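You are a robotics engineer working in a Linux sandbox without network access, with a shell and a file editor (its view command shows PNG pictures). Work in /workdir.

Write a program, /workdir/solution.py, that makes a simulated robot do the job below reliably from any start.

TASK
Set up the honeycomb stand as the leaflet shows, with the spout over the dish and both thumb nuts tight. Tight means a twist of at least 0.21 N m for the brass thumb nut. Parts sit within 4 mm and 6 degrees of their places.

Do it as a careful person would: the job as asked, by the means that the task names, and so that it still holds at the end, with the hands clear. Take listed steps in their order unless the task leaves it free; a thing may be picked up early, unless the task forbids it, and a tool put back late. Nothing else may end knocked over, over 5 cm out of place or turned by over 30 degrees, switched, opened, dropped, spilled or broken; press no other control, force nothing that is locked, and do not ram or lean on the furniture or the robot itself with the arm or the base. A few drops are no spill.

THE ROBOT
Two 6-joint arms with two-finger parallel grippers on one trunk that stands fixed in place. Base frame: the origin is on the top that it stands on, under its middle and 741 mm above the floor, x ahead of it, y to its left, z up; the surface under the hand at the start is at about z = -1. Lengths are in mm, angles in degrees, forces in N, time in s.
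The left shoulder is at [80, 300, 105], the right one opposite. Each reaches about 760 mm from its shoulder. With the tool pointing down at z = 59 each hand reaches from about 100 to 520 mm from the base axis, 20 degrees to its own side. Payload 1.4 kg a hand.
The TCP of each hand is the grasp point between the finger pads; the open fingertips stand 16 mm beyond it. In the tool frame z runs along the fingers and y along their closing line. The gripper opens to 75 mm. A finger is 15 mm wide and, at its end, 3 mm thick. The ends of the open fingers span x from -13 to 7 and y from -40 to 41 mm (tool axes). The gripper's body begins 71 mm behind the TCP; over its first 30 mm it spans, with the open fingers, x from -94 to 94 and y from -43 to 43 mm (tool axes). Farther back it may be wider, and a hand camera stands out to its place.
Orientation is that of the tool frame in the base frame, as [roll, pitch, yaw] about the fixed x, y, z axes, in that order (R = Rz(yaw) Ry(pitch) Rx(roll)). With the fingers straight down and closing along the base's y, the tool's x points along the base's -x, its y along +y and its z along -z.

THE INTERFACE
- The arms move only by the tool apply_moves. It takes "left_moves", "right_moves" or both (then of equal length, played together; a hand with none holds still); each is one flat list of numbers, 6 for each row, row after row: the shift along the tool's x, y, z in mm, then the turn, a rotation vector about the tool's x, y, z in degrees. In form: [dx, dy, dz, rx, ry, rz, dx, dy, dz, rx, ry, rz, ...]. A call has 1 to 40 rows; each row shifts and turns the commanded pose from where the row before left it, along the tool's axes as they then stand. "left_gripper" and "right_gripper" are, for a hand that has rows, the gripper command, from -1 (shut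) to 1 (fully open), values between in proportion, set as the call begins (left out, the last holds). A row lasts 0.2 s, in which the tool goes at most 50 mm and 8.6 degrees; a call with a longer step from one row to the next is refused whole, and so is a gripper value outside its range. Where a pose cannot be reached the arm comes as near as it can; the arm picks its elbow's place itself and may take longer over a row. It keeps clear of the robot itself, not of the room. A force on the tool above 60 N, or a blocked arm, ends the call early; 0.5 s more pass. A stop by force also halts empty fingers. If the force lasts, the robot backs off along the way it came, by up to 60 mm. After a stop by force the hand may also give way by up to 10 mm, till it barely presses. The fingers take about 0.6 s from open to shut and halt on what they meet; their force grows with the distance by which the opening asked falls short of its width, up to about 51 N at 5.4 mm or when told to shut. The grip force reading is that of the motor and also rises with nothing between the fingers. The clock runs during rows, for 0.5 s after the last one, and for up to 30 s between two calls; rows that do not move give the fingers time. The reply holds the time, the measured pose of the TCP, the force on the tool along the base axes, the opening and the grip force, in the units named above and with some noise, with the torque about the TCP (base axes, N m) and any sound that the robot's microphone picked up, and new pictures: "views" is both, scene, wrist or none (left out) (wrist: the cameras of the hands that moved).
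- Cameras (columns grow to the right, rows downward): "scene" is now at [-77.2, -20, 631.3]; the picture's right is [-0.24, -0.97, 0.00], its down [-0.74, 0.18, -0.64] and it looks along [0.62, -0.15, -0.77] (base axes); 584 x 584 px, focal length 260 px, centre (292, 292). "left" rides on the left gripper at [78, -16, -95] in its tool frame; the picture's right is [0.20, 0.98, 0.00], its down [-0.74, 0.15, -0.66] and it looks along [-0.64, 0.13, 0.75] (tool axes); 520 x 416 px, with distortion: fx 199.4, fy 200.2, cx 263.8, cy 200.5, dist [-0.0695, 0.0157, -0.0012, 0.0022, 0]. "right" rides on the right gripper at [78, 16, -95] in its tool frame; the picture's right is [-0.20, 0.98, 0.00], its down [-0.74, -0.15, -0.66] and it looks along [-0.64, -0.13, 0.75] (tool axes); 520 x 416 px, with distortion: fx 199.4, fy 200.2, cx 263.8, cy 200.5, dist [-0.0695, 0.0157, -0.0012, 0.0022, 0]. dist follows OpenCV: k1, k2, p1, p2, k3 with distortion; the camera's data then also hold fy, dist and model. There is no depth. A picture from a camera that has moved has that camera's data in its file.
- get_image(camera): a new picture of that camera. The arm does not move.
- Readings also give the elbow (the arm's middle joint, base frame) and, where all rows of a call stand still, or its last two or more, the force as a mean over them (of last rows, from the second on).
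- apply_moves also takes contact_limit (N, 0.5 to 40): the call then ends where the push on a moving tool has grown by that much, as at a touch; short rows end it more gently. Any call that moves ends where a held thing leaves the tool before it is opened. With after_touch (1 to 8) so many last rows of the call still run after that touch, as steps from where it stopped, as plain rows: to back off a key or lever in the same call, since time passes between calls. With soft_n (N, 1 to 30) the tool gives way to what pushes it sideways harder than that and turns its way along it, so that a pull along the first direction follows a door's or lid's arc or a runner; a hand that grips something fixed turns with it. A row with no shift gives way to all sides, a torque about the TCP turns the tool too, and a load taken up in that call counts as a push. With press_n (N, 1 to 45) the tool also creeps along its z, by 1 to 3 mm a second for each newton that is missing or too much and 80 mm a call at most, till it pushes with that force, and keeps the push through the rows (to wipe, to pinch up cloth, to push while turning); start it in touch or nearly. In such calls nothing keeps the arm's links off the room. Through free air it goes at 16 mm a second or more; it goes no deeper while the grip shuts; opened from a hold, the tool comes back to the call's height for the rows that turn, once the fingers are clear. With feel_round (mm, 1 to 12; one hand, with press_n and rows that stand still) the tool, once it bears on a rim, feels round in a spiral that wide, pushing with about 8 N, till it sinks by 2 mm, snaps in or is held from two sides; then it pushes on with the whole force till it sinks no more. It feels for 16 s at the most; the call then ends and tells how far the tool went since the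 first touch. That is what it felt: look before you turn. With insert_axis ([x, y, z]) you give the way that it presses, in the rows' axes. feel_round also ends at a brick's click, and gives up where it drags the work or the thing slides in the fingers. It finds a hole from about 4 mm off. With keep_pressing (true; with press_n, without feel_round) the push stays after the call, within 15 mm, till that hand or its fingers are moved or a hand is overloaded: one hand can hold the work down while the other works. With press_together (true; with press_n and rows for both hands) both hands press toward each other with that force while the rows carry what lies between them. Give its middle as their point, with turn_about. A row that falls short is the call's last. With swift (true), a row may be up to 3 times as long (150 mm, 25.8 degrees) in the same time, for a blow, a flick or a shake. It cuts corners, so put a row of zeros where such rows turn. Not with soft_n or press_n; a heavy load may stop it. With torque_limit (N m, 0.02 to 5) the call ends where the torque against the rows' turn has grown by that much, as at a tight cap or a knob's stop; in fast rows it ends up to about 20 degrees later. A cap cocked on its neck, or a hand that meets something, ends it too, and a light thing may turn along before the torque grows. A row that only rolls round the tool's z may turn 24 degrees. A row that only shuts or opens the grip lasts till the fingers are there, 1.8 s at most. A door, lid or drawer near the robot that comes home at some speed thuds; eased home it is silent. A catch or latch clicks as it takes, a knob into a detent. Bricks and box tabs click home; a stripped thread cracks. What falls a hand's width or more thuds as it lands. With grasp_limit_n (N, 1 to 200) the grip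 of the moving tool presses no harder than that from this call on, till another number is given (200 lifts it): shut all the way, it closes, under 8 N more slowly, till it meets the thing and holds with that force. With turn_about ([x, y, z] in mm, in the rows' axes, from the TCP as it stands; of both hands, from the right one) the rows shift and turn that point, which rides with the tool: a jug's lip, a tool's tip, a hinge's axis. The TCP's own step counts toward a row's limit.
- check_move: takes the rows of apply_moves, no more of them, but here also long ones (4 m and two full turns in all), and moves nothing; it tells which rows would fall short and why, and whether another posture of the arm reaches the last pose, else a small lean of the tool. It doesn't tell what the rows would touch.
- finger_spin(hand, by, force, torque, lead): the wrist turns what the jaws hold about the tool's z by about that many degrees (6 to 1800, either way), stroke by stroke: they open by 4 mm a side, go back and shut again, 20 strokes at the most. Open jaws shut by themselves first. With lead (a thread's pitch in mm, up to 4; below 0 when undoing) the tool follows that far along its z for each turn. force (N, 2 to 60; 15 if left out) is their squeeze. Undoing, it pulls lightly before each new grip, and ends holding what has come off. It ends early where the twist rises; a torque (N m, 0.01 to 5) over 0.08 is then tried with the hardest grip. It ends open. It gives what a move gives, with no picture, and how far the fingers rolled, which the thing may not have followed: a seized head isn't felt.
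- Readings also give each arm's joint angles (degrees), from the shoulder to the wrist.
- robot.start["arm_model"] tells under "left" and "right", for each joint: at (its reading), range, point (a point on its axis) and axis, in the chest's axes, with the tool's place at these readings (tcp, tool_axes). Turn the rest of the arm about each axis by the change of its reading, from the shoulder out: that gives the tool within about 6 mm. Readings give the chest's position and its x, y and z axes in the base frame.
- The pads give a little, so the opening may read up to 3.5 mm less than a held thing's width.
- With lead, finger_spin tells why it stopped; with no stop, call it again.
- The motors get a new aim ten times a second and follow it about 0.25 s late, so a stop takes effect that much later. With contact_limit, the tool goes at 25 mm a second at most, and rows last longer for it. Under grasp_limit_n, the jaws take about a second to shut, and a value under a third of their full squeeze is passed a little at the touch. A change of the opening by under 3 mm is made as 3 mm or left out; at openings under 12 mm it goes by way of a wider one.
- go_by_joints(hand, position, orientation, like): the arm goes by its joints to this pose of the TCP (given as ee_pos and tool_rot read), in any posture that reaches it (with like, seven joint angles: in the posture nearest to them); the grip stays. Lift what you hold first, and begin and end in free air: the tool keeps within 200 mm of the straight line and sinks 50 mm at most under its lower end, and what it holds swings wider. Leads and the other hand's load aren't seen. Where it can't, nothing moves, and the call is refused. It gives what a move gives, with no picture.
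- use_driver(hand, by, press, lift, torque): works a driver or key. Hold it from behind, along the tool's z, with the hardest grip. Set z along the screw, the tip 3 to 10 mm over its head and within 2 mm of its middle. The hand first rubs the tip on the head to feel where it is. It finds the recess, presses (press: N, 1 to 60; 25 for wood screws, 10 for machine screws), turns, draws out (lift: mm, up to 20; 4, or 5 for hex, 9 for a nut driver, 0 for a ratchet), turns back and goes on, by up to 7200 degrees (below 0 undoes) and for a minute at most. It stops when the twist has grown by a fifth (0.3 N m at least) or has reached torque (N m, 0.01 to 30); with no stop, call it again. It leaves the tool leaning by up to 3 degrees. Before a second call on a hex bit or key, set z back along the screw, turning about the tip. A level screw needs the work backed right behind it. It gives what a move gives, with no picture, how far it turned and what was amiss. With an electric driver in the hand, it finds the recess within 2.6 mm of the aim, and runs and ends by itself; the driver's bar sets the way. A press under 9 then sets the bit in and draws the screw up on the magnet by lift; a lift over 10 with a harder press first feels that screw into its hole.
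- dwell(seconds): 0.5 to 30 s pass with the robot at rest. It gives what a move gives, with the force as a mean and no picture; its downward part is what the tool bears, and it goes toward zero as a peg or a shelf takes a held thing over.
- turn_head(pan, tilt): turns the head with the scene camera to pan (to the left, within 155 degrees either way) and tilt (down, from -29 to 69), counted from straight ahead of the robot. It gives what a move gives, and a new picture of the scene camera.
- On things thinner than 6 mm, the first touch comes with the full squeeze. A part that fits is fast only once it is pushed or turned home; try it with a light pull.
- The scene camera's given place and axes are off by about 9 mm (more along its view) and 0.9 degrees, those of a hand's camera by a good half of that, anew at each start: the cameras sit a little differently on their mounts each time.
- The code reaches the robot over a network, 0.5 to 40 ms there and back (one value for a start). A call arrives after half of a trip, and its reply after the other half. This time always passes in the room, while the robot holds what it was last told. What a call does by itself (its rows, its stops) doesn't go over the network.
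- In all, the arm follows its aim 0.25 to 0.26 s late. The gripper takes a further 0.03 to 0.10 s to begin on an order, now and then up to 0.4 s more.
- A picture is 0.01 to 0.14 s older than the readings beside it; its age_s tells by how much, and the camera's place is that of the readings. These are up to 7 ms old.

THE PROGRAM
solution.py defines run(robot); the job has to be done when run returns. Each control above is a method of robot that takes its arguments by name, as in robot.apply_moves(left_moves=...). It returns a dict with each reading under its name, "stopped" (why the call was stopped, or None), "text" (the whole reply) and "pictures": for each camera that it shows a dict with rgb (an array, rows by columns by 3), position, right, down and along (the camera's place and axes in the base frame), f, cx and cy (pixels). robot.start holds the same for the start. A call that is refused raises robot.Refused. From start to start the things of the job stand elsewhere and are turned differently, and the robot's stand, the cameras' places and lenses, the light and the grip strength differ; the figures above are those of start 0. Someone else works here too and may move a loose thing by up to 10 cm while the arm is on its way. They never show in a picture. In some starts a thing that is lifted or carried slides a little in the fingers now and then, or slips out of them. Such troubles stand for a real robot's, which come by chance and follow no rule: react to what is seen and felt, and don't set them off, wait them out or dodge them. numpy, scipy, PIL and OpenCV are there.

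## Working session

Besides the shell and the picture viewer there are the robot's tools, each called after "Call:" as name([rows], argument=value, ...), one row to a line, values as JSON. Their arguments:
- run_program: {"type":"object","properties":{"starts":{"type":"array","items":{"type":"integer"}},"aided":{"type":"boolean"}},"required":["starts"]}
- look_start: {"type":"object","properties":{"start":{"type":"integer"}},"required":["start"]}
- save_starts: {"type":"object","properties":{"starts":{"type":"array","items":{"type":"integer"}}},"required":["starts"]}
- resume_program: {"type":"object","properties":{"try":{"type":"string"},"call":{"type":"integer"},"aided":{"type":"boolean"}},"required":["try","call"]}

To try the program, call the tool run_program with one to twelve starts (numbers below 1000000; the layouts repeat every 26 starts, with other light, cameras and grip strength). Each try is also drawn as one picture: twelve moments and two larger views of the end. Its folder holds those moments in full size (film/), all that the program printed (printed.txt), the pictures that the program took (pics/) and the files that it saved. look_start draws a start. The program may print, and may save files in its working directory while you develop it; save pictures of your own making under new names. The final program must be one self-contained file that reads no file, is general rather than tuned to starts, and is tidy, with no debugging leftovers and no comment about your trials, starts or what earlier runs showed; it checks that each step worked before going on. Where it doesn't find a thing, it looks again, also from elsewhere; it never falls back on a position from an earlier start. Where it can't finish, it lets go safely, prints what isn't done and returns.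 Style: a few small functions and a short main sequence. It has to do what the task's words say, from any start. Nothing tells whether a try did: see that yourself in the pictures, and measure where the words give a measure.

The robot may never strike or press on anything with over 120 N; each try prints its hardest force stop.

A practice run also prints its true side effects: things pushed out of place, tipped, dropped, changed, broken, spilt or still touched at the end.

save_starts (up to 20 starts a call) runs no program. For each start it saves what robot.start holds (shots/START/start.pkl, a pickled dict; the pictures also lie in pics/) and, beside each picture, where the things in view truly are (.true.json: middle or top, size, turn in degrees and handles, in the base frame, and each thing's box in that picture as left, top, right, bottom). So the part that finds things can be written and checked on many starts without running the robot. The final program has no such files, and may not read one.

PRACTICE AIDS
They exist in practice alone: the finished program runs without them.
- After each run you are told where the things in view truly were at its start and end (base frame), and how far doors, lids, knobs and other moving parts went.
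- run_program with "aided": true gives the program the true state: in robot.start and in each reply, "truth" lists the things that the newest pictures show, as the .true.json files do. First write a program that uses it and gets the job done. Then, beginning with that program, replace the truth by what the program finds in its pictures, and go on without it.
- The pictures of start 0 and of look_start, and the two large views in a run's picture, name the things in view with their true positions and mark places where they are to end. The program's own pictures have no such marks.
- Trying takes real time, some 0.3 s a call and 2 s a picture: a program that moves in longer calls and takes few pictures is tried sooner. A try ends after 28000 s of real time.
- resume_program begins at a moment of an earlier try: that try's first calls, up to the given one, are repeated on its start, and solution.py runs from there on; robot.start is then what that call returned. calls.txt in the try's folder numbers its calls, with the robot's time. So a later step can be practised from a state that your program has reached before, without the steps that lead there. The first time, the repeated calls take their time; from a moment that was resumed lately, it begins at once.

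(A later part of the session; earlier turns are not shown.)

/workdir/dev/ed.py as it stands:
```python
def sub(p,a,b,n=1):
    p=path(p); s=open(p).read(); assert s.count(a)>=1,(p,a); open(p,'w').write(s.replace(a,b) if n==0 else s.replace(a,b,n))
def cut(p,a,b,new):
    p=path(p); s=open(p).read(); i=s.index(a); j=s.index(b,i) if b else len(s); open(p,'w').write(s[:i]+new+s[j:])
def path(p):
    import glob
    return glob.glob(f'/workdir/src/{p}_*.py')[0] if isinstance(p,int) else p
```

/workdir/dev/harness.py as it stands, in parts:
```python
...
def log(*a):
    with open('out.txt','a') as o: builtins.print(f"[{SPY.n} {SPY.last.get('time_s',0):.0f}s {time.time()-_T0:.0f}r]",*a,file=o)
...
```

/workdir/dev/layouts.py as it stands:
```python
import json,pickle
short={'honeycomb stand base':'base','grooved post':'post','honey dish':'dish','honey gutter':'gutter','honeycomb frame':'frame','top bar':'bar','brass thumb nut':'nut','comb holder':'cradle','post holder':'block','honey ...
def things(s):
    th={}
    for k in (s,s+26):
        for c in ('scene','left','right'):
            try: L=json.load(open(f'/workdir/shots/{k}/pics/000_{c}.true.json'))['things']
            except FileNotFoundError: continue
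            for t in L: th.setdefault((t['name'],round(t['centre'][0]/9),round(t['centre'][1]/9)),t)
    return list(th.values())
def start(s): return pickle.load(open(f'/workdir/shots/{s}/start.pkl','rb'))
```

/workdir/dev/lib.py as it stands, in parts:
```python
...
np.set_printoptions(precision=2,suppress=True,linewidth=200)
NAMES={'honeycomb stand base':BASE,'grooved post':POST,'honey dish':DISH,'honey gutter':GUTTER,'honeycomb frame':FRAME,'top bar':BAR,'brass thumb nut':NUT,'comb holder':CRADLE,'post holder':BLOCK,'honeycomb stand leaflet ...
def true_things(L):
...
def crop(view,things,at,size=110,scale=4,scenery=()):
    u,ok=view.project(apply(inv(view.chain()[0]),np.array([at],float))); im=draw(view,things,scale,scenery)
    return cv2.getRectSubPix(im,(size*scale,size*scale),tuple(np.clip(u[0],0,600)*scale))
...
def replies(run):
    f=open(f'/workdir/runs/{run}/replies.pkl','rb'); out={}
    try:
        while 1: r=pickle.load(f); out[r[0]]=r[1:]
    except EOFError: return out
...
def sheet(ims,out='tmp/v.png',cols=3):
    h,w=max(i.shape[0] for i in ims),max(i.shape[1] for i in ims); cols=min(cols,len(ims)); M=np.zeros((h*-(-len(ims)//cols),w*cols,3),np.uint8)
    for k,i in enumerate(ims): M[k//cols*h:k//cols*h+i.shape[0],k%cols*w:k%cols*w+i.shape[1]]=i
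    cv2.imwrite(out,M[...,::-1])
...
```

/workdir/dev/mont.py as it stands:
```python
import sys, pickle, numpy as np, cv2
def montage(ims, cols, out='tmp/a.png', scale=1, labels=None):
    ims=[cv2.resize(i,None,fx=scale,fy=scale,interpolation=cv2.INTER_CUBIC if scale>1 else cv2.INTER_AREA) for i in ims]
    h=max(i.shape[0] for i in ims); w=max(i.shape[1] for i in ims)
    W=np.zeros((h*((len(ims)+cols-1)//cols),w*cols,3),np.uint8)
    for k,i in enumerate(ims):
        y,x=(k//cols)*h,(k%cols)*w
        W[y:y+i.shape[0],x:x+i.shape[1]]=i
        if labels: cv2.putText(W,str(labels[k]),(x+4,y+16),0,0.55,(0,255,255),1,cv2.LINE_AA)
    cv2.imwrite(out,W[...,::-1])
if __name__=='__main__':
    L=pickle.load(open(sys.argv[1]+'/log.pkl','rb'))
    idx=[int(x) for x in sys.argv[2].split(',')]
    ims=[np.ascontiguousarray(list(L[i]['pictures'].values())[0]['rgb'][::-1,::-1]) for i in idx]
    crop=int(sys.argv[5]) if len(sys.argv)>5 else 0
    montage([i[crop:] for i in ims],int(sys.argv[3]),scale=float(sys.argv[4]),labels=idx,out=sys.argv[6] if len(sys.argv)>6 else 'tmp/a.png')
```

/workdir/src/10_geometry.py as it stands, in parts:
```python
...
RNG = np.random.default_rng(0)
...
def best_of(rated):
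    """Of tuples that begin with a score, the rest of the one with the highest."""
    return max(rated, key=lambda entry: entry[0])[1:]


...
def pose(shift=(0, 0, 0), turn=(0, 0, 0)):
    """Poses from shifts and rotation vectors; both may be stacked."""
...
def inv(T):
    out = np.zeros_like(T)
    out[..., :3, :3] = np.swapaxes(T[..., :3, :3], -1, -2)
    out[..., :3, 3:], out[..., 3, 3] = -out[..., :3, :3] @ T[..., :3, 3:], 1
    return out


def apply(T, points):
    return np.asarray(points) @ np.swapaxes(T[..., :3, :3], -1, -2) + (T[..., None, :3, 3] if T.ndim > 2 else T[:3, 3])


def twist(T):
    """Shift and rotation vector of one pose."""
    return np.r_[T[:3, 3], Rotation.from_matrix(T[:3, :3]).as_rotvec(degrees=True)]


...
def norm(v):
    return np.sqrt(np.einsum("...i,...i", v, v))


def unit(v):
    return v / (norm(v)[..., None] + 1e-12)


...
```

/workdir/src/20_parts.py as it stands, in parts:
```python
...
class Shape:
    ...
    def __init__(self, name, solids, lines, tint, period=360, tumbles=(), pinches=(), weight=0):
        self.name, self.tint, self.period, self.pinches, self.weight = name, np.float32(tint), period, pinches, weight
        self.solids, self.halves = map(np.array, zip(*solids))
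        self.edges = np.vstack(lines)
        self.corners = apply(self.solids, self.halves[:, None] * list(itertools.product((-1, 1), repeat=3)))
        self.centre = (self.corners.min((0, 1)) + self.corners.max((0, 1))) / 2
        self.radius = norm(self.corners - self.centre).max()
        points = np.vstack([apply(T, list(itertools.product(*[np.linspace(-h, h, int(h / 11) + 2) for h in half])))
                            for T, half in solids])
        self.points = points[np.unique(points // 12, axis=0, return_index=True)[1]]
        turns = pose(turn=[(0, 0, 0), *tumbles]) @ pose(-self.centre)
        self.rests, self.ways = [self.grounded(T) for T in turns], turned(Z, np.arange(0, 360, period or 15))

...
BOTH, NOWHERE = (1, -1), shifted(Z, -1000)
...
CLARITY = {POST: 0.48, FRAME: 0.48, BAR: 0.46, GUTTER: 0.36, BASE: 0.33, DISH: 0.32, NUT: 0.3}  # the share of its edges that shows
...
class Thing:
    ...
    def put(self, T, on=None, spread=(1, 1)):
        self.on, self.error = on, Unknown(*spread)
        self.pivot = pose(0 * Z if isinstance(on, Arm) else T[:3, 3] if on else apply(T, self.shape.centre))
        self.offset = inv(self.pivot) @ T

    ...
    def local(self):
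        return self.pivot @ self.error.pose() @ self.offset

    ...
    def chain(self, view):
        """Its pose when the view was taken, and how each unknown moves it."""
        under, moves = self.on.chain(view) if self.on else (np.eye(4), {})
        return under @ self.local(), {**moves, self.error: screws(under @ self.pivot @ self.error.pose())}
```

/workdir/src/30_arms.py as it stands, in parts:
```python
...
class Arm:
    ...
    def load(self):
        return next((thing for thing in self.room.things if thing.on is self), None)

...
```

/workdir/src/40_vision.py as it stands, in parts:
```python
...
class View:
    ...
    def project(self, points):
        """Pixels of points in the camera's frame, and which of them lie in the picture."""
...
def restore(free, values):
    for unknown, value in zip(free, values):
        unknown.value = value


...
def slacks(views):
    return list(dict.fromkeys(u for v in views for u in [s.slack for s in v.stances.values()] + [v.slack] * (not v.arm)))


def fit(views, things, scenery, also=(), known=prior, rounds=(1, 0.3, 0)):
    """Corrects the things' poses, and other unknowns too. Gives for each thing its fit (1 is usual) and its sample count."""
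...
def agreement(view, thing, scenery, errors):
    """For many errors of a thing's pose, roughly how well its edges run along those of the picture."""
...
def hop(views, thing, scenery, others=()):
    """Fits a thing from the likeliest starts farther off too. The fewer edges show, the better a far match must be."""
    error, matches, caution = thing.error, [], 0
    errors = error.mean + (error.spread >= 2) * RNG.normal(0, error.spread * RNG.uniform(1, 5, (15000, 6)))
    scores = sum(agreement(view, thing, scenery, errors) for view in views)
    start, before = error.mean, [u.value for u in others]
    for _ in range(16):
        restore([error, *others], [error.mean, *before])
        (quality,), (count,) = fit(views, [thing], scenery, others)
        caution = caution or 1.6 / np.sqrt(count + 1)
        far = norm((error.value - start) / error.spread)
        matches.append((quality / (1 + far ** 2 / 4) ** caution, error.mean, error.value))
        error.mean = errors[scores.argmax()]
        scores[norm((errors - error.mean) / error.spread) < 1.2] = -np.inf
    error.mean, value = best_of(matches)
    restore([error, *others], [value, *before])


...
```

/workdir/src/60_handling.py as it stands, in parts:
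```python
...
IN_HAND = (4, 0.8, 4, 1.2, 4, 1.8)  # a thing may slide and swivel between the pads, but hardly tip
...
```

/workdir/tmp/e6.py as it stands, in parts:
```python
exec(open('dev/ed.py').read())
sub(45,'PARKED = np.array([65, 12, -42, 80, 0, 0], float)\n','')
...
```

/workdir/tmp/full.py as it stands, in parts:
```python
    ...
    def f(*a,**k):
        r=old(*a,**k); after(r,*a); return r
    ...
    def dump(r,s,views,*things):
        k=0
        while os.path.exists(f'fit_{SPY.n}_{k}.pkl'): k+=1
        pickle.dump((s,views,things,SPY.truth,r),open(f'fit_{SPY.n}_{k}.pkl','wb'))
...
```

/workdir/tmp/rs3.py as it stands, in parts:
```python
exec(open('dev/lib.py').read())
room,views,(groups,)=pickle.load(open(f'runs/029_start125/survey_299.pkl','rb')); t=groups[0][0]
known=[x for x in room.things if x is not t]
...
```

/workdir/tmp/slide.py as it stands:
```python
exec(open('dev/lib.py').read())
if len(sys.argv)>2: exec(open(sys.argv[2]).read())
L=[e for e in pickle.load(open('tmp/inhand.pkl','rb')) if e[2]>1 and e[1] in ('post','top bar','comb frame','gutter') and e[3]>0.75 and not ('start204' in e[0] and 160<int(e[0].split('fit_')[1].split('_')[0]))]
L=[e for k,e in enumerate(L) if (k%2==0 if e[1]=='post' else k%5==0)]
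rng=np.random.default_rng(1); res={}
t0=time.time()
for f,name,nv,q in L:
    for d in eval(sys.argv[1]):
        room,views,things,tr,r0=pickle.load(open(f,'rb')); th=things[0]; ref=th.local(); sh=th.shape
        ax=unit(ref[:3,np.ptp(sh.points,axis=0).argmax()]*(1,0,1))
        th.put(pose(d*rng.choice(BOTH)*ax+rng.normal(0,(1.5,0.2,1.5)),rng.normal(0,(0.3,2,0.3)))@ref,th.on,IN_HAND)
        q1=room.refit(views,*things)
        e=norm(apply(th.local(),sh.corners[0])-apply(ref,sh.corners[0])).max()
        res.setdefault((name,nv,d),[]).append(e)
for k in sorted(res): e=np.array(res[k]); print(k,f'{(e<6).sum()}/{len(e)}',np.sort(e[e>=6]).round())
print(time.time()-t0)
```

```bash
cd /workdir && cat tmp/full.py; sed -i 's/ and e\[3\]>0.75//' tmp/slide.py; (python3 tmp/slide.py '(0,)' > tmp/s0.txt &  python3 tmp/slide.py '(35,)' > tmp/s1.txt; wait); cat tmp/s0.txt tmp/s1.txt
```

```text
_run=run
def brief(a): return '['+' '.join(f'{v:.1f}' for v in np.ravel(a))+']'
def tru(sh): return ' '.join(f'{brief(t[1])}y{t[3]:.0f}t{t[4]}' for t in truth({'comb frame':'frame'}.get(sh.name,sh.name)) if abs(t[1][0])<150 and abs(t[1][1])<90)
def wrap(owner,name,after):
    old=owner[name] if isinstance(owner,dict) else getattr(owner,name)
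    def f(*a,**k):
        r=old(*a,**k); after(r,*a); return r
    owner.__setitem__(name,f) if isinstance(owner,dict) else setattr(owner,name,f)
def instrument():
    G=globals(); G['print']=lambda *a:log('PRINT',*a)
    def dump(r,s,views,*things):
        k=0
        while os.path.exists(f'fit_{SPY.n}_{k}.pkl'): k+=1
        pickle.dump((s,views,things,SPY.truth,r),open(f'fit_{SPY.n}_{k}.pkl','wb'))
    Q=[]; wrap(Room,'refit',lambda r,*a:Q.append(r))
    oc=Room.confirm
    def confirm(s,views,*things):
        T=things[0].local()
        try: oc(s,views,*things)
        finally: dump(0,s,views,*things); log(' conf',things[0].shape.name,len(views),brief(Q[-1:]),brief(apply(things[0].local(),things[0].shape.centre)-apply(T,things[0].shape.centre)),f'{norm(twist(inv(T)@things[0].local())[3:]):.1f}')
    Room.confirm=confirm
    oi=inspect
    def ins(room,place):
        orf=Room.refit
        def rf(s,views,*things,**k):
            r=orf(s,views,*things,**k); dump(r,s,views,*things); log(' insp',len(views),f'{r:.1f}',brief(things[0].error.value),tru(place.shape)); return r
        Room.refit=rf
        try: oi(room,place)
        finally: Room.refit=orf
    G['inspect']=ins
    wrap(G,'take',lambda r,arm,t,g,w:log(' took',arm.hand,arm.opening,brief(twist(inv(t.local()))[:3])))
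    wrap(G,'fit',lambda r,v,t,*a:log(' top',len(v),brief(r)) if t[0].shape is POST_TOP else 0)
    wrap(G,'put_down',lambda r,t,T:log(' put down'))
    wrap(Fitting,'settle',lambda r,s,h:log(' settled',brief(s.miss().mean(0)),tru(s.thing.shape)))
    for n in ('slide_in','catch_thread'): wrap(Fitting,n,lambda r,s,*a:log(' IN' if r else ' notin',brief(s.miss().mean(0)),tru(s.thing.shape),f'drop{s.drop}'*bool(s.drop)))
    wrap(Fitting,'wiggle',lambda r,s:log(' wiggle',r,brief(s.miss().mean(0)),tru(s.thing.shape)))
    wrap(G,'longest_stroke',lambda r,*a:log(' stroke',r[0].hand,r[1],r[2]-r[3]))
    wrap(G,'search',lambda r,t,*a:log(' found',t.shape.name,brief(t.middle()),f'up{t.pose()[2,2]:.0f}') if SPY.n>70 else 0)
    osv=Room.survey
    def sv(s,views,*a): pickle.dump((s,views,a),open(f'survey_{SPY.n}.pkl','wb')); osv(s,views,*a)
    Room.survey=sv
    wrap(G,'leaflet',lambda r,room:G.update(LEFT=r))
    oin=install
    def inst(room,place): save(room,place.shape.name,left=LEFT); oin(room,place)
    G['install']=inst
def finish(room):
    seen={}
    if SPY.truth:
        b=room.all(BASE)[0].middle(); room.glance(float(np.degrees(np.arctan2(b[1],b[0]+80))),50)
        log('FINAL',' | '.join(sh.name[-4:]+' '+tru(sh) for sh in (DISH,POST,GUTTER,FRAME,BAR,NUT)))
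def run(robot):
    instrument(); rooms=[]
    try:
        if RESUME:
            d=resume(robot,*RESUME); room=d['room']; globals()['LEFT']=left=d['left']; rooms.append(room)
            for _ in range(min(STEPS,len(left))): persist(room,install,left[0]); left.pop(0)
            withdraw(room)
        else:
            wrap(Room,'explore',lambda r,s:rooms.append(s)); _run(Spy(robot))
        finish(rooms[0])
    except Exception: log(traceback.format_exc())
RESUME,STEPS=None,9
('comb frame', 2, 0) 4/4 []
('comb frame', 4, 0) 2/2 []
('gutter', 2, 0) 5/5 []
('gutter', 4, 0) 1/1 []
('post', 2, 0) 16/17 [6.]
('post', 4, 0) 15/15 []
('top bar', 2, 0) 3/3 []
53.51631188392639
('comb frame', 2, 35) 1/4 [15. 31. 45.]
('comb frame', 4, 35) 2/2 []
('gutter', 2, 35) 3/5 [ 8. 27.]
('gutter', 4, 35) 1/1 []
('post', 2, 35) 5/17 [22. 23. 23. 26. 31. 32. 32. 32. 33. 35. 36. 39.]
('post', 4, 35) 11/15 [30. 35. 37. 38.]
('top bar', 2, 35) 1/3 [31. 39.]
53.249733209609985
```

```bash
cd /workdir && cat > tmp/hop1.py <<'E'
DBG=[]
def hop(views, thing, scenery, others=()):
    error, matches, caution = thing.error, [], 0
    errors = error.mean + (error.spread >= 2) * RNG.normal(0, error.spread * RNG.uniform(1, 5, (15000, 6)))
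    if isinstance(thing.on, Arm):
        errors[::2, :3] += np.outer(RNG.normal(0, thing.shape.radius / 3, 7500), thing.local()[:3, np.ptp(thing.shape.points, axis=0).argmax()] * (1, 0, 1))
    scores = sum(agreement(view, thing, scenery, errors) for view in views)
    start, before = error.mean, [u.value for u in others]
    rec=[]
    for _ in range(17):
        if _==16: error.mean=twist(ref@inv(thing.offset))
        restore([error, *others], [error.mean, *before])
        (quality,), (count,) = fit(views, [thing], scenery, others)
        caution = caution or 1.6 / np.sqrt(count + 1)
        far = norm((error.value - start) / error.spread)
        rec.append((quality,count,far,norm(apply(thing.local(),sh.corners[0])-apply(ref,sh.corners[0])).max(),quality / (1 + far ** 2 / 4) ** caution))
        if _==16: break
        matches.append((quality / (1 + far ** 2 / 4) ** caution, error.mean, error.value))
        error.mean = errors[scores.argmax()]
        scores[norm((errors - error.mean) / error.spread) < 1.2] = -np.inf
    rec=np.array(rec); b=rec[:16,4].argmax()
    if rec[b,3]>6: print(f[9:],name,nv,'chosen',rec[b],'true',rec[16],'nearest',rec[:16,3].min().round())
    error.mean, value = best_of(matches)
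    restore([error, *others], [value, *before])
E
(python3 tmp/slide.py '(0,)' tmp/hop1.py > tmp/s0.txt &  python3 tmp/slide.py '(35,)' tmp/hop1.py > tmp/s1.txt; wait); cat tmp/s0.txt tmp/s1.txt
```

```text
('comb frame', 2, 0) 3/4 [8.]
('comb frame', 4, 0) 2/2 []
('gutter', 2, 0) 5/5 []
('gutter', 4, 0) 1/1 []
('post', 2, 0) 16/17 [7.]
('post', 4, 0) 15/15 []
('top bar', 2, 0) 3/3 []
54.9582839012146
start200/fit_113_1.pkl post 4 chosen [  0.98 372.     0.87  37.88   0.97] true [  1.1  500.     9.03   0.38   0.86] nearest 0.0
start200/fit_219_1.pkl gutter 2 chosen [  1.1  178.    13.65  31.49   0.74] true [  0.85 272.     9.04   1.79   0.62] nearest 0.0
start201/fit_257_1.pkl gutter 2 chosen [  1.31 183.     3.76  24.4    1.1 ] true [  1.5  197.     9.36   0.33   1.04] nearest 0.0
start202/fit_144_1.pkl post 4 chosen [  0.96 262.     1.23  30.28   0.93] true [  1.06 287.     8.77   0.19   0.8 ] nearest 0.0
start202/fit_202_1.pkl gutter 2 chosen [  0.94 221.     1.79  35.17   0.88] true [  1.29 153.     8.46   0.6    0.9 ] nearest 1.0
start202/fit_316_1.pkl top bar 2 chosen [ 0.77 77.    1.08 31.17  0.74] true [ 1.   76.    8.93  3.14  0.58] nearest 3.0
start204/fit_116_1.pkl post 2 chosen [  1.23 200.     1.    37.99   1.2 ] true [  1.22 268.     9.21   0.58   0.86] nearest 1.0
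start204/fit_140_1.pkl post 4 chosen [  0.84 436.     0.85  37.48   0.83] true [  0.92 541.     8.86   0.97   0.73] nearest 1.0
start207/fit_192_1.pkl post 2 chosen [  0.92 279.     1.07  35.74   0.9 ] true [  1.07 290.     9.07   2.     0.8 ] nearest 2.0
start208/fit_109_1.pkl post 4 chosen [  1.   475.     0.43  35.38   1.  ] true [  1.19 569.     8.45   0.06   0.96] nearest 0.0
start208/fit_159_1.pkl post 2 chosen [  1.15 285.     1.28  37.68   1.11] true [  1.23 332.     9.54   0.1    0.91] nearest 22.0
start213/fit_181_1.pkl post 2 chosen [  0.87 289.     0.91  32.69   0.85] true [  0.96 282.     8.29   0.59   0.73] nearest 19.0
start213/fit_215_1.pkl post 2 chosen [  0.77 313.     2.58  35.67   0.7 ] true [  0.83 343.     9.35   3.77   0.63] nearest 7.0
start213/fit_314_1.pkl comb frame 2 chosen [  0.76 288.     1.21  36.1    0.74] true [  0.86 283.     9.23   0.26   0.64] nearest 1.0
start214/fit_170_1.pkl post 2 chosen [  0.92 220.     2.22  30.4    0.84] true [  1.08 202.     8.67   1.83   0.78] nearest 1.0
start214/fit_258_0.pkl comb frame 2 chosen [  1.   176.     3.18  51.17   0.86] true [  1.2  238.     8.49   0.18   0.84] nearest 0.0
start214/fit_347_1.pkl comb frame 2 chosen [  0.96 153.     7.     7.84   0.74] true [  0.95 152.     7.53   3.99   0.71] nearest 2.0
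start215/fit_118_1.pkl post 2 chosen [  1.05 297.     1.92  30.54   0.98] true [  1.19 283.     8.5    2.32   0.91] nearest 2.0
start215/fit_158_0.pkl post 2 chosen [  1.13 212.     1.3   34.16   1.09] true [  1.35 247.     8.43   0.33   0.98] nearest 0.0
start216/fit_164_1.pkl post 2 chosen [  1.03 299.     1.1   31.46   1.01] true [  1.22 334.     8.73   1.64   0.92] nearest 1.0
start218/fit_246_1.pkl gutter 2 chosen [  1.05 255.     8.49   8.2    0.8 ] true [  1.04 264.     8.21   4.89   0.8 ] nearest 7.0
start218/fit_332_1.pkl top bar 2 chosen [  0.82 269.     1.2   37.13   0.79] true [  1.03 248.     9.3    0.52   0.76] nearest 0.0
start232/fit_144_1.pkl post 2 chosen [  1.11 203.     2.17  26.84   1.02] true [  1.16 197.     8.96   2.62   0.82] nearest 1.0
start232/fit_164_1.pkl post 2 chosen [  1.09 214.     3.04  22.58   0.95] true [  1.08 205.     8.62   0.36   0.78] nearest 0.0
start232/fit_219_1.pkl post 2 chosen [  0.79 299.     0.98  32.02   0.78] true [  0.92 299.     8.53   0.17   0.7 ] nearest 0.0
start232/fit_287_1.pkl gutter 2 chosen [  1.22 249.     9.47   6.14   0.86] true [  1.12 252.     9.08   1.52   0.8 ] nearest 1.0
start232/fit_378_1.pkl top bar 2 chosen [  0.99 252.     0.94  37.94   0.97] true [  1.2  281.     8.69   0.44   0.89] nearest 0.0
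('comb frame', 2, 35) 2/4 [33. 42.]
('comb frame', 4, 35) 2/2 []
('gutter', 2, 35) 2/5 [26. 37. 38.]
('gutter', 4, 35) 1/1 []
('post', 2, 35) 5/17 [22. 23. 25. 31. 32. 32. 32. 34. 35. 36. 38. 43.]
('post', 4, 35) 11/15 [30. 35. 37. 38.]
('top bar', 2, 35) 0/3 [32. 33. 48.]
56.91504645347595
```

```bash
cd /workdir && cat > tmp/collect_hop.py <<'E'
exec(open('dev/lib.py').read())
part=int(sys.argv[1])
L=[e for e in pickle.load(open('tmp/inhand.pkl','rb')) if e[2]>1 and not ('start204' in e[0] and 160<int(e[0].split('fit_')[1].split('_')[0]))][part::2]
rng=np.random.default_rng(part); OUT=[]
_al=align; LAST=[]
def align(*a):
    r=_al(*a); LAST[:]=[r[1],a[0][:,:6]]; return r
for f,name,nv,q in L:
    for d in (0,0,rng.uniform(15,40))[:2 if name in('dish','thumb nut') else 3]:
        room,views,things,tr,r0=pickle.load(open(f,'rb')); thing=th=things[0]; ref=th.local(); sh=th.shape
        ax=unit(ref[:3,np.ptp(sh.points,axis=0).argmax()]*(1,0,1))
        th.put(pose(d*rng.choice(BOTH)*ax+rng.normal(0,(2,0.2,2)),rng.normal(0,(0.3,3,0.3)))@ref,th.on,IN_HAND)
        scenery,others=room.things,slacks(views)
        error=thing.error; ax=thing.local()[:3, np.ptp(thing.shape.points, axis=0).argmax()] * (1, 0, 1)
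        errors = error.mean + (error.spread >= 2) * RNG.normal(0, error.spread * RNG.uniform(1, 5, (15000, 6)))
        errors[::2, :3] += np.outer(RNG.normal(0, thing.shape.radius / 3, 7500), ax)
        scores = sum(agreement(view, thing, scenery, errors) for view in views)
        start, before = error.mean, [u.value for u in others]; rec=[]
        for _ in range(16):
            restore([error, *others], [error.mean, *before])
            (quality,), (count,) = fit(views, [thing], scenery, others)
            pts=sh.corners[0] if sh.period else np.array([(0,0,0),(0,0,20)])
            rec.append(dict(q=quality,n=count,v=error.value.copy(),e=norm(apply(thing.local(),pts)-apply(ref,pts)).max(),fits=np.float32(LAST[0]),J=np.float32(LAST[1]),sl=sum(norm(u.value/u.spread)**2 for u in others)))
            error.mean = errors[scores.argmax()]
            scores[norm((errors - error.mean) / error.spread) < 1.2] = -np.inf
        OUT.append(dict(f=f,name=name,nv=nv,d=d,ax=ax,rec=rec,clar=CLARITY[sh]))
pickle.dump(OUT,open(f'tmp/hops{part}.pkl','wb'))
E
time (python3 tmp/collect_hop.py 0 & python3 tmp/collect_hop.py 1; wait)
```

```text
real	5m8.848s
user	9m50.909s
sys	0m0.936s
```

```bash
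cd /workdir && cat > tmp/sel.py <<'E'
import pickle,numpy as np,itertools
from numpy.linalg import norm
D=sum([pickle.load(open(f'tmp/hops{k}.pkl','rb')) for k in (0,1)],[])
S=np.array((4,.8,4,1.2,4,1.8))
for c in D:
    R=c['rec']; c['q']=np.array([r['q'] for r in R]); c['n']=np.array([r['n'] for r in R]); c['e']=np.array([r['e'] for r in R]); c['V']=np.array([r['v'] for r in R]); c['sl']=np.array([r['sl'] for r in R])
    c['ll']=np.array([np.log(r['fits']+.15).sum() for r in R])
def far(c,k):
    V=c['V'].copy(); a=c['ax']*(c['name'] not in('dish','thumb nut')); V[:,:3]-=np.outer(V[:,:3]@a,a)*(1-k); return norm(V/S,axis=1)
def ev(f):
    o={0:[],1:[]}
    for c in D: o[int(c['d']>0)].append(c['e'][np.argmax(f(c))])
    a,b=map(np.array,o.values()); return f'false>4 {(a>4).sum()} >8 {(a>8).sum()} >15 {(a>15).sum()}/{len(a)}  missed>8 {(b>8).sum()}/{len(b)}'
print('old',ev(lambda c:c['q']/(1+far(c,1)**2/4)**(1.6/np.sqrt(c['n'][0]+1))))
for k in (1,.4,.2,.1):
  for w in (1.6,1): print('ratio',k,w,ev(lambda c:c['q']/(1+far(c,k)**2/4)**(w/np.sqrt(c['n'][0]+1))))
for k in (1,.4,.2,.1):
  for p in (.25,.5):
    for w in (2.4,1.6,1): print('pow',k,p,w,ev(lambda c:c['q']*c['n']**p/(1+far(c,k)**2/4)**(w/np.sqrt(c['n'][0]+1))))
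for k in (1,.3):
  for q0 in (.4,.6,.8):
    for w in (5,10,20): print('lin',k,q0,w,ev(lambda c:(c['q']-q0)*c['n']-w*np.log(1+far(c,k)**2/4)))
E
python3 tmp/sel.py
```

```text
old false>4 16 >8 3 >15 0/354  missed>8 56/136
ratio 1 1.6 false>4 16 >8 3 >15 0/354  missed>8 56/136
ratio 1 1 false>4 23 >8 8 >15 0/354  missed>8 33/136
ratio 0.4 1.6 false>4 18 >8 5 >15 0/354  missed>8 25/136
ratio 0.4 1 false>4 25 >8 9 >15 1/354  missed>8 24/136
ratio 0.2 1.6 false>4 22 >8 9 >15 3/354  missed>8 18/136
ratio 0.2 1 false>4 32 >8 14 >15 4/354  missed>8 19/136
ratio 0.1 1.6 false>4 23 >8 10 >15 3/354  missed>8 14/136
ratio 0.1 1 false>4 33 >8 14 >15 4/354  missed>8 15/136
pow 1 0.25 2.4 false>4 13 >8 4 >15 0/354  missed>8 79/136
pow 1 0.25 1.6 false>4 16 >8 5 >15 0/354  missed>8 57/136
pow 1 0.25 1 false>4 26 >8 9 >15 0/354  missed>8 30/136
pow 1 0.5 2.4 false>4 16 >8 4 >15 0/354  missed>8 76/136
pow 1 0.5 1.6 false>4 19 >8 4 >15 0/354  missed>8 53/136
pow 1 0.5 1 false>4 23 >8 5 >15 0/354  missed>8 32/136
pow 0.4 0.25 2.4 false>4 14 >8 6 >15 0/354  missed>8 30/136
pow 0.4 0.25 1.6 false>4 16 >8 6 >15 0/354  missed>8 22/136
pow 0.4 0.25 1 false>4 25 >8 10 >15 0/354  missed>8 15/136
pow 0.4 0.5 2.4 false>4 18 >8 6 >15 0/354  missed>8 32/136
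pow 0.4 0.5 1.6 false>4 21 >8 7 >15 1/354  missed>8 23/136
pow 0.4 0.5 1 false>4 25 >8 8 >15 1/354  missed>8 16/136
pow 0.2 0.25 2.4 false>4 15 >8 6 >15 1/354  missed>8 15/136
pow 0.2 0.25 1.6 false>4 18 >8 6 >15 2/354  missed>8 14/136
pow 0.2 0.25 1 false>4 28 >8 12 >15 3/354  missed>8 9/136
pow 0.2 0.5 2.4 false>4 20 >8 7 >15 1/354  missed>8 15/136
pow 0.2 0.5 1.6 false>4 21 >8 7 >15 1/354  missed>8 13/136
pow 0.2 0.5 1 false>4 26 >8 9 >15 2/354  missed>8 11/136
pow 0.1 0.25 2.4 false>4 18 >8 9 >15 4/354  missed>8 12/136
pow 0.1 0.25 1.6 false>4 20 >8 8 >15 4/354  missed>8 10/136
pow 0.1 0.25 1 false>4 28 >8 12 >15 4/354  missed>8 8/136
pow 0.1 0.5 2.4 false>4 21 >8 8 >15 2/354  missed>8 12/136
pow 0.1 0.5 1.6 false>4 22 >8 8 >15 2/354  missed>8 9/136
pow 0.1 0.5 1 false>4 26 >8 9 >15 2/354  missed>8 11/136
lin 1 0.4 5 false>4 32 >8 14 >15 1/354  missed>8 14/136
lin 1 0.4 10 false>4 29 >8 11 >15 1/354  missed>8 22/136
lin 1 0.4 20 false>4 21 >8 6 >15 0/354  missed>8 35/136
lin 1 0.6 5 false>4 34 >8 16 >15 2/354  missed>8 12/136
lin 1 0.6 10 false>4 29 >8 12 >15 0/354  missed>8 17/136
lin 1 0.6 20 false>4 23 >8 7 >15 0/354  missed>8 37/136
lin 1 0.8 5 false>4 36 >8 16 >15 2/354  missed>8 14/136
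lin 1 0.8 10 false>4 29 >8 13 >15 0/354  missed>8 19/136
lin 1 0.8 20 false>4 24 >8 7 >15 0/354  missed>8 38/136
lin 0.3 0.4 5 false>4 36 >8 17 >15 4/354  missed>8 13/136
lin 0.3 0.4 10 false>4 30 >8 12 >15 2/354  missed>8 11/136
lin 0.3 0.4 20 false>4 23 >8 7 >15 1/354  missed>8 13/136
lin 0.3 0.6 5 false>4 38 >8 19 >15 5/354  missed>8 11/136
lin 0.3 0.6 10 false>4 32 >8 14 >15 2/354  missed>8 9/136
lin 0.3 0.6 20 false>4 24 >8 9 >15 1/354  missed>8 15/136
lin 0.3 0.8 5 false>4 38 >8 18 >15 5/354  missed>8 11/136
lin 0.3 0.8 10 false>4 32 >8 15 >15 4/354  missed>8 11/136
lin 0.3 0.8 20 false>4 26 >8 9 >15 1/354  missed>8 15/136
```

```bash
cd /workdir && cat > tmp/sel2.py <<'E'
exec(open('tmp/sel.py').read().split("print('old'")[0])
def rule(k,p,w): return lambda c:c['q']*c['n']**p/(1+far(c,k)**2/4)**(w/np.sqrt(c['n'][0]+1))
for a in ((1,0,1.6),(.3,.25,1.6),(.15,.33,1.6)):
    print(a)
    for c in D:
        b=np.argmax(rule(*a)(c)); t=c['e'].argmin()
        if c['d']==0 and c['e'][b]>6: print('  ',c['f'][14:],c['name'],c['nv'],'chosen',c['e'][b].round(),c['q'][b].round(2),c['n'][b],'true',c['e'][t].round(),c['q'][t].round(2),c['n'][t])
A=D
for nv in (2,4):
    D=[c for c in A if c['nv']==nv]
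    for a in ((1,0,1.6),(.4,0,1.6),(.4,.25,1.6),(.3,.25,1.6),(.3,.25,2),(.2,.25,2),(.15,.33,1.6),(.1,.33,1.6)): print(nv,a,ev(rule(*a)))
E
python3 tmp/sel2.py
```

```text
(1, 0, 1.6)
   200/fit_244_1.pkl comb frame 4 chosen 7.0 1.04 885 true 2.0 1.01 879
   201/fit_301_1.pkl comb frame 2 chosen 7.0 1.01 224 true 1.0 0.98 226
   201/fit_301_1.pkl comb frame 2 chosen 8.0 1.06 173 true 1.0 0.99 220
   213/fit_215_1.pkl post 2 chosen 6.0 0.87 348 true 4.0 0.84 341
   214/fit_347_1.pkl comb frame 2 chosen 10.0 0.93 177 true 2.0 0.96 150
   200/fit_85_1.pkl dish 2 chosen 12.0 1.04 119 true 0.0 0.93 137
   215/fit_309_1.pkl comb frame 2 chosen 11.0 1.09 166 true 3.0 0.96 169
   216/fit_253_1.pkl comb frame 4 chosen 6.0 0.95 690 true 0.0 0.95 693
(0.3, 0.25, 1.6)
   200/fit_244_1.pkl comb frame 4 chosen 7.0 1.04 885 true 2.0 1.01 879
   201/fit_301_1.pkl comb frame 2 chosen 7.0 1.01 224 true 1.0 0.98 226
   213/fit_215_1.pkl post 2 chosen 6.0 0.87 352 true 4.0 0.84 341
   214/fit_347_1.pkl comb frame 2 chosen 10.0 0.93 177 true 2.0 0.96 150
   218/fit_305_0.pkl top bar 2 chosen 10.0 1.22 273 true 0.0 1.19 259
   218/fit_305_0.pkl top bar 2 chosen 10.0 1.23 272 true 1.0 1.2 262
   200/fit_85_1.pkl dish 2 chosen 12.0 1.04 119 true 0.0 0.93 137
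   215/fit_309_1.pkl comb frame 2 chosen 11.0 1.09 166 true 3.0 0.96 169
   232/fit_164_1.pkl post 2 chosen 22.0 1.06 216 true 1.0 1.07 180
(0.15, 0.33, 1.6)
   200/fit_244_1.pkl comb frame 4 chosen 7.0 1.04 885 true 2.0 1.01 879
   201/fit_301_1.pkl comb frame 2 chosen 7.0 1.01 224 true 1.0 0.98 226
   202/fit_202_1.pkl gutter 2 chosen 6.0 1.31 201 true 0.0 1.25 162
   202/fit_202_1.pkl gutter 2 chosen 6.0 1.31 196 true 0.0 1.3 153
   204/fit_147_1.pkl post 2 chosen 16.0 1.04 245 true 1.0 1.02 247
   213/fit_215_1.pkl post 2 chosen 6.0 0.87 352 true 4.0 0.84 341
   214/fit_347_1.pkl comb frame 2 chosen 10.0 0.93 177 true 2.0 0.96 150
   216/fit_267_1.pkl comb frame 2 chosen 9.0 0.78 163 true 3.0 0.73 145
   218/fit_305_0.pkl top bar 2 chosen 10.0 1.22 273 true 0.0 1.19 259
   218/fit_305_0.pkl top bar 2 chosen 10.0 1.23 272 true 1.0 1.2 262
   200/fit_85_1.pkl dish 2 chosen 12.0 1.04 119 true 0.0 0.93 137
   215/fit_309_1.pkl comb frame 2 chosen 11.0 1.09 166 true 3.0 0.96 169
   232/fit_106_1.pkl dish 2 chosen 7.0 0.88 175 true 0.0 0.86 147
   232/fit_164_1.pkl post 2 chosen 22.0 1.06 216 true 1.0 1.07 180
   232/fit_331_1.pkl comb frame 2 chosen 9.0 1.06 123 true 3.0 1.06 117
2 (1, 0, 1.6) false>4 14 >8 3 >15 0/182  missed>8 42/79
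2 (0.4, 0, 1.6) false>4 15 >8 4 >15 0/182  missed>8 20/79
2 (0.4, 0.25, 1.6) false>4 13 >8 6 >15 0/182  missed>8 19/79
2 (0.3, 0.25, 1.6) false>4 15 >8 6 >15 1/182  missed>8 14/79
2 (0.3, 0.25, 2) false>4 15 >8 7 >15 1/182  missed>8 19/79
2 (0.2, 0.25, 2) false>4 14 >8 6 >15 1/182  missed>8 13/79
2 (0.15, 0.33, 1.6) false>4 20 >8 9 >15 2/182  missed>8 10/79
2 (0.1, 0.33, 1.6) false>4 20 >8 9 >15 2/182  missed>8 9/79
4 (1, 0, 1.6) false>4 2 >8 0 >15 0/172  missed>8 14/57
4 (0.4, 0, 1.6) false>4 3 >8 1 >15 0/172  missed>8 5/57
4 (0.4, 0.25, 1.6) false>4 3 >8 0 >15 0/172  missed>8 3/57
4 (0.3, 0.25, 1.6) false>4 3 >8 0 >15 0/172  missed>8 1/57
4 (0.3, 0.25, 2) false>4 2 >8 0 >15 0/172  missed>8 2/57
4 (0.2, 0.25, 2) false>4 2 >8 0 >15 0/172  missed>8 2/57
4 (0.15, 0.33, 1.6) false>4 3 >8 0 >15 0/172  missed>8 2/57
4 (0.1, 0.33, 1.6) false>4 3 >8 0 >15 0/172  missed>8 2/57
```

```bash
cd /workdir && cat > tmp/e.py <<'E'
exec(open('dev/ed.py').read())
sub(40,'''    """Fits a thing from the likeliest starts farther off too. The fewer edges show, the better a far match must be."""
    error, matches, caution = thing.error, [], 0
    errors = error.mean + (error.spread >= 2) * RNG.normal(0, error.spread * RNG.uniform(1, 5, (15000, 6)))
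''','''    """Fits a thing from the likeliest starts farther off too. The fewer edges show, the better a far match must be.
    A long thing may well have slid lengthwise through the fingers."""
    error, matches, caution = thing.error, [], 0
    slide = np.r_[thing.local()[:3, :3] @ thing.shape.lengthwise * (1, 0, 1), 0, 0, 0] * isinstance(thing.on, Arm)
    errors = error.mean + (error.spread >= 2) * RNG.normal(0, error.spread * RNG.uniform(1, 5, (18000, 6)))
    errors[::3] += np.outer(RNG.normal(0, 35, 6000), slide)
''')
sub(40,'''        far = norm((error.value - start) / error.spread)
        matches.append((quality / (1 + far ** 2 / 4) ** caution, error.mean, error.value))
''','''        far = norm((error.value - start) @ (np.eye(6) - np.outer(slide, slide) * (1 - 1 / len(views))) / error.spread)
        matches.append((quality * count ** 0.25 / (1 + far ** 2 / 4) ** caution, error.mean, error.value))
''')
sub(20,'''        self.points = points[np.unique(points // 12, axis=0, return_index=True)[1]]
''','''        self.points = points[np.unique(points // 12, axis=0, return_index=True)[1]]
        self.lengthwise = np.eye(3)[np.ptp(points, axis=0).argmax()] * bool(period)
''')
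E
python3 tmp/e.py; (python3 tmp/slide.py '(0,)' > tmp/s0.txt &  python3 tmp/slide.py '(35,)' > tmp/s1.txt; wait); cat tmp/s0.txt tmp/s1.txt; cat tmp/why.py | head -40
```

```text
('comb frame', 2, 0) 4/4 []
('comb frame', 4, 0) 2/2 []
('gutter', 2, 0) 5/5 []
('gutter', 4, 0) 1/1 []
('post', 2, 0) 16/17 [7.]
('post', 4, 0) 15/15 []
('top bar', 2, 0) 3/3 []
64.21641659736633
('comb frame', 2, 35) 3/4 [10.]
('comb frame', 4, 35) 2/2 []
('gutter', 2, 35) 4/5 [6.]
('gutter', 4, 35) 1/1 []
('post', 2, 35) 8/17 [12. 22. 23. 26. 26. 28. 30. 31. 34.]
('post', 4, 35) 15/15 []
('top bar', 2, 35) 3/3 []
64.43936944007874
__name__='x'; exec(open('tmp/plan.py').read())
def setup(s,k):
    room=mkroom(s)
    for i,place in enumerate(leaflet(room)):
        sh=place.shape; free=[t for t in room.all(sh) if t not in room.stand()]
        if not free: continue
        t=min(free,key=lambda t:norm(t.middle()-place.middle()))
        if i==k: return room,place,t
        t.put(place.T,place.on)
def why(P,st,top=2):
    room=P.room; out=[]
    P.costs.pop(st,None); P.checked={c for c in P.checked if c[0] is not st}
    r=P.rough(st).copy(); e=P.exact(st)
    for a in (0,1):
        g=np.flatnonzero(r[a]<np.inf); s=f'{"LR"[a]} rough {len(g)} exact {np.isfinite(e[a]).sum()} {e[a].min():.1f}'
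        if len(g) and np.isinf(e[a].min()):
            q,c,rad,w=P.postures(st,a,g); other=room.arms[1-a]; spare=room.arms[a].leeway(q).min(1)
            parts={sh.name+str(i):(gaps(c,rad,[(T,sh)],POLE*(1,1,1,0)-(900,0,0,0))+1)[:,:-1].reshape(len(g),-1).min(1) for i,(T,sh) in enumerate(room.placed(P.thing))}
            parts['table']=(gaps(c,rad,[],POLE-(900,0,0,0))+1)[:,:-1].reshape(len(g),-1).min(1)
            parts['self']=(arm_gaps(c+1000*Z,rad,[],[])+1).reshape(len(g),-1).min(1)
            parts['other']=(gaps(c+1000*Z,rad,[],np.vstack([POLE,other.body(other.berth,75)])+(0,0,1000,0))+1)[:,:-1].reshape(len(g),-1).min(1)
            worst=np.minimum(np.min(list(parts.values()),0),spare)
            for k in np.argsort(-worst)[:top]: s+=f' | spare {spare[k]:.1f} lean {lean(st.T@P.G[g[k]]):.0f} '+str({n:round(v[k]) for n,v in parts.items() if v[k]<0.01 and (n=="table" or v[k]<parts["table"][k]-.01)})
        out.append(s)
    return '\n    '.join(out)
for a in sys.argv[1:]:
    s,k=map(int,a.split(':')); room,place,t=setup(s,k); goals=list(place.goals()); P=Plan(room,t,goals,[])
    print(a,t.shape.name,t.middle().round(),'yaw',round(yaw(t.pose())),'up',t.pose()[2,2].round(),'->',place.middle().round(),'base yaw',round(yaw(room.all(BASE)[0].pose())))
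    print('  start',why(P,Station('start',t.pose(),headroom(room,t))))
    l=np.array([P.exact(g) for g in goals]); print('  goal',l.min((0,2)))
    if np.isinf(l.min()): print('  goal0',why(P,goals[0]))
```

```bash
cd /workdir && ls runs/037_start204/ runs/037_start208 | grep -v -E '^fit_' | tr '\n' ' '; cat > tmp/a.py <<'E'
exec(open('dev/lib.py').read())
ims=[]
for run,n in (('037_start204',None),('037_start208',None),('029_start125',None)):
    fs=sorted(glob.glob(f'runs/{run}/survey_*.pkl'),key=lambda f:int(f.split('_')[-1][:-4])); print(fs)
    room,views,a=pickle.load(open(fs[1],'rb'))
    name={'037_start204':'post'}.get(run,'frame'); n=int(fs[1].split('_')[-1][:-4])
    tr=[t for k,r in replies(run).items() if n-45<k<=n for t in r[2].get('truth',[]) if t['name'].endswith(name) and t['tilt']>20]
    print(tr[-1]); c=np.array(tr[-1]['centre'],float)
    vs=[v for v in views if v.project(apply(inv(v.chain()[0]),[c]))[1][0]]
    vs.sort(key=lambda v:norm(v.chain()[0][:3,3]-c)*(1+norm(v.project(apply(inv(v.chain()[0]),[c]))[0][0]-v.centre)/300))
    ims+=[crop(v,room.things,c,200,2) for v in vs[:4]]
sheet(ims,cols=4)
E
python3 tmp/a.py
```

```text
runs/037_start204/: calls.txt ck_151.pkl ck_187.pkl ck_295.pkl ck_317.pkl ck_397.pkl ck_425.pkl ck_454.pkl ck_533.pkl ck_55.pkl ck_561.pkl ck_585.pkl ck_665.pkl ck_746.pkl ck_827.pkl ck_84.pkl ck_906.pkl film film.png out.txt pics printed.txt replies.pkl solution.py survey_295.pkl survey_397.pkl survey_533.pkl survey_55.pkl survey_665.pkl survey_746.pkl survey_827.pkl survey_906.pkl  runs/037_start208: calls.txt ck_1051.pkl ck_118.pkl ck_1205.pkl ck_1356.pkl ck_1506.pkl ck_163.pkl ck_1656.pkl ck_1806.pkl ck_1957.pkl ck_2108.pkl ck_219.pkl ck_2262.pkl ck_288.pkl ck_447.pkl ck_55.pkl ck_598.pkl ck_749.pkl ck_83.pkl ck_900.pkl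 film film.png out.txt pics printed.txt replies.pkl solution.py survey_1004.pkl survey_1051.pkl survey_1111.pkl survey_1158.pkl survey_1205.pkl survey_1262.pkl survey_1309.pkl survey_1356.pkl survey_1412.pkl survey_1459.pkl survey_1506.pkl survey_1562.pkl survey_1609.pkl survey_1656.pkl survey_1712.pkl survey_1759.pkl survey_1806.pkl survey_1863.pkl survey_1910.pkl survey_1957.pkl survey_2014.pkl survey_2061.pkl survey_2108.pkl survey_2168.pkl survey_219.pkl survey_2215.pkl survey_2262.pkl survey_353.pkl survey_400.pkl survey_447.pkl survey_504.pkl survey_55.pkl survey_551.pkl survey_598.pkl survey_655.pkl survey_702.pkl survey_749.pkl survey_806.pkl survey_853.pkl survey_900.pkl survey_957.pkl ['runs/037_start204/survey_55.pkl', 'runs/037_start204/survey_295.pkl', 'runs/037_start204/survey_397.pkl', 'runs/037_start204/survey_533.pkl', 'runs/037_start204/survey_665.pkl', 'runs/037_start204/survey_746.pkl', 'runs/037_start204/survey_827.pkl', 'runs/037_start204/survey_906.pkl']
{'name': 'grooved post', 'centre': [587.0, -107.0, 17.0], 'size': [22.0, 46.0, 209.0], 'yaw': -110.0, 'tilt': 90, 'foot_top_z': [-6.0, 40.0]}
['runs/037_start208/survey_55.pkl', 'runs/037_start208/survey_219.pkl', 'runs/037_start208/survey_353.pkl', 'runs/037_start208/survey_400.pkl', 'runs/037_start208/survey_447.pkl', 'runs/037_start208/survey_504.pkl', 'runs/037_start208/survey_551.pkl', 'runs/037_start208/survey_598.pkl', 'runs/037_start208/survey_655.pkl', 'runs/037_start208/survey_702.pkl', 'runs/037_start208/survey_749.pkl', 'runs/037_start208/survey_806.pkl', 'runs/037_start208/survey_853.pkl', 'runs/037_start208/survey_900.pkl', 'runs/037_start208/survey_957.pkl', 'runs/037_start208/survey_1004.pkl', 'runs/037_start208/survey_1051.pkl', 'runs/037_start208/survey_1111.pkl', 'runs/037_start208/survey_1158.pkl',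 'runs/037_start208/survey_1205.pkl', 'runs/037_start208/survey_1262.pkl', 'runs/037_start208/survey_1309.pkl', 'runs/037_start208/survey_1356.pkl', 'runs/037_start208/survey_1412.pkl', 'runs/037_start208/survey_1459.pkl', 'runs/037_start208/survey_1506.pkl', 'runs/037_start208/survey_1562.pkl', 'runs/037_start208/survey_1609.pkl', 'runs/037_start208/survey_1656.pkl', 'runs/037_start208/survey_1712.pkl', 'runs/037_start208/survey_1759.pkl', 'runs/037_start208/survey_1806.pkl', 'runs/037_start208/survey_1863.pkl', 'runs/037_start208/survey_1910.pkl', 'runs/037_start208/survey_1957.pkl', 'runs/037_start208/survey_2014.pkl', 'runs/037_start208/survey_2061.pkl', 'runs/037_start208/survey_2108.pkl', 'runs/037_start208/survey_2168.pkl', 'runs/037_start208/survey_2215.pkl', 'runs/037_start208/survey_2262.pkl']Traceback (most recent call last):
  File "/workdir/tmp/a.py", line 8, in <module>
    print(tr[-1]); c=np.array(tr[-1]['centre'],float)
          ~~^^^^
IndexError: list index out of range
```

View /workdir/tmp/v.png

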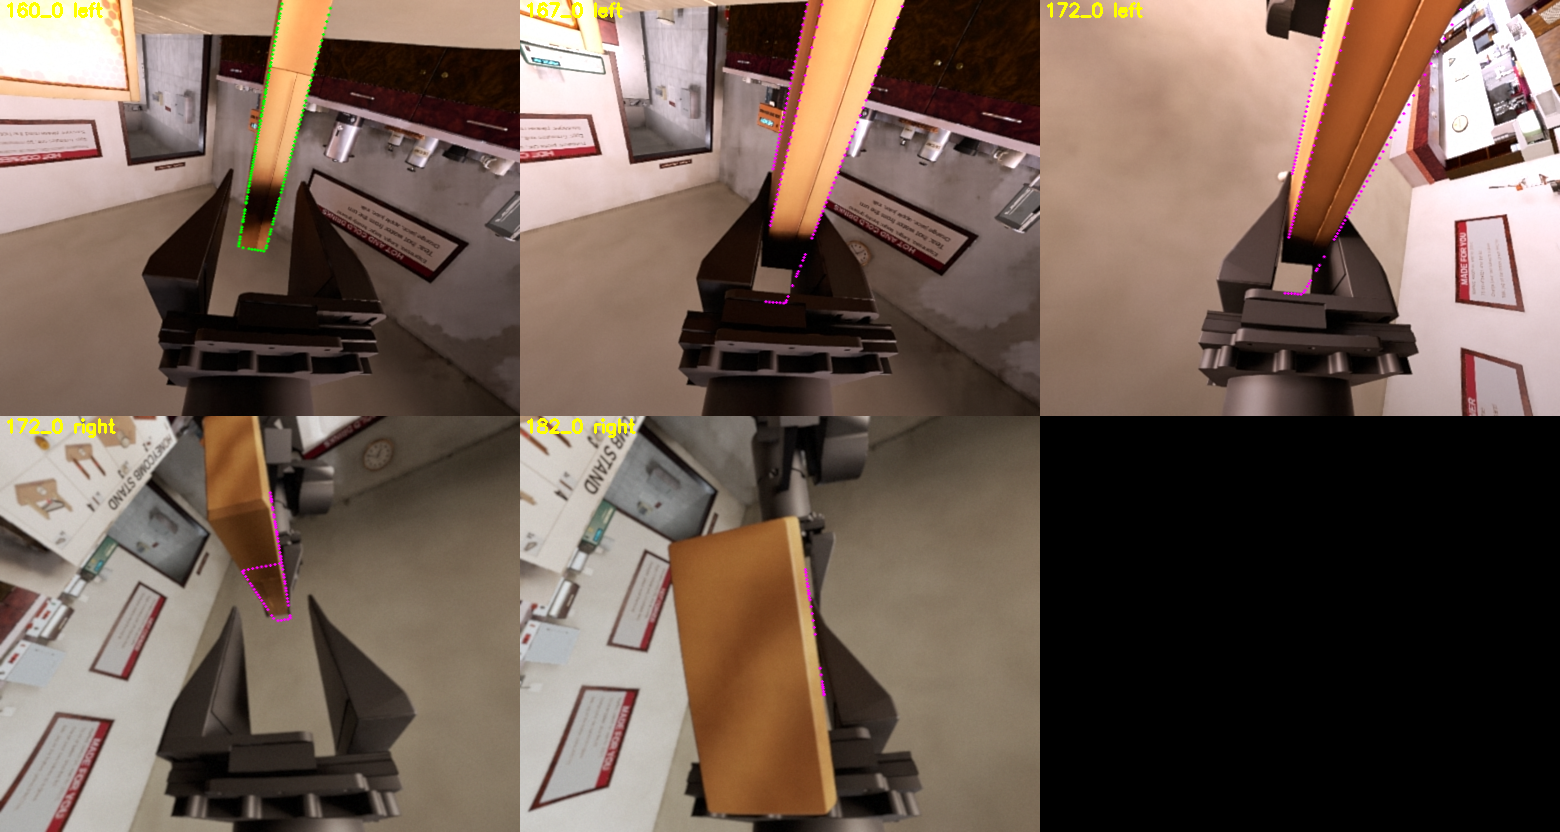

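```bash
cd /workdir && ls runs/029_start125 | grep survey | sort -t_ -k2 -n | head -4 | tr '\n' ' '; cat > tmp/a.py <<'E'
exec(open('dev/lib.py').read())
ims=[]
for run,k in (('037_start204',1),('037_start208',2),('029_start125',1)):
    fs=sorted(glob.glob(f'runs/{run}/survey_*.pkl'),key=lambda f:int(f.split('_')[-1][:-4]))
    room,views,a=pickle.load(open(fs[k],'rb'))
    name={'037_start204':'post'}.get(run,'frame'); n=int(fs[k].split('_')[-1][:-4])
    tr=[t for k,r in replies(run).items() if n-45<k<=n for t in r[2].get('truth',[]) if t['name'].endswith(name) and t['tilt']>20]
    if not tr: continue
    print(n,tr[-1]); c=np.array(tr[-1]['centre'],float)
    vs=[v for v in views if v.project(apply(inv(v.chain()[0]),[c]))[1][0]]
    vs.sort(key=lambda v:norm(v.chain()[0][:3,3]-c)*(1+norm(v.project(apply(inv(v.chain()[0]),[c]))[0][0]-v.centre)/300))
    ims+=[crop(v,room.things,c,200,2) for v in vs[:4]]
sheet(ims,cols=4)
E
python3 tmp/a.py
```

```text
survey_55.pkl survey_299.pkl survey_346.pkl survey_393.pkl 295 {'name': 'grooved post', 'centre': [587.0, -107.0, 17.0], 'size': [22.0, 46.0, 209.0], 'yaw': -110.0, 'tilt': 90, 'foot_top_z': [-6.0, 40.0]}
353 {'name': 'honeycomb frame', 'centre': [334.0, 233.0, 37.0], 'size': [212.0, 24.0, 100.0], 'yaw': -109.0, 'tilt': 87, 'foot_top_z': [20.0, 54.0]}
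299 {'name': 'honeycomb frame', 'centre': [565.0, 198.0, 23.0], 'size': [212.0, 24.0, 100.0], 'yaw': -99.0, 'tilt': 110, 'foot_top_z': [-6.0, 51.0]}
```

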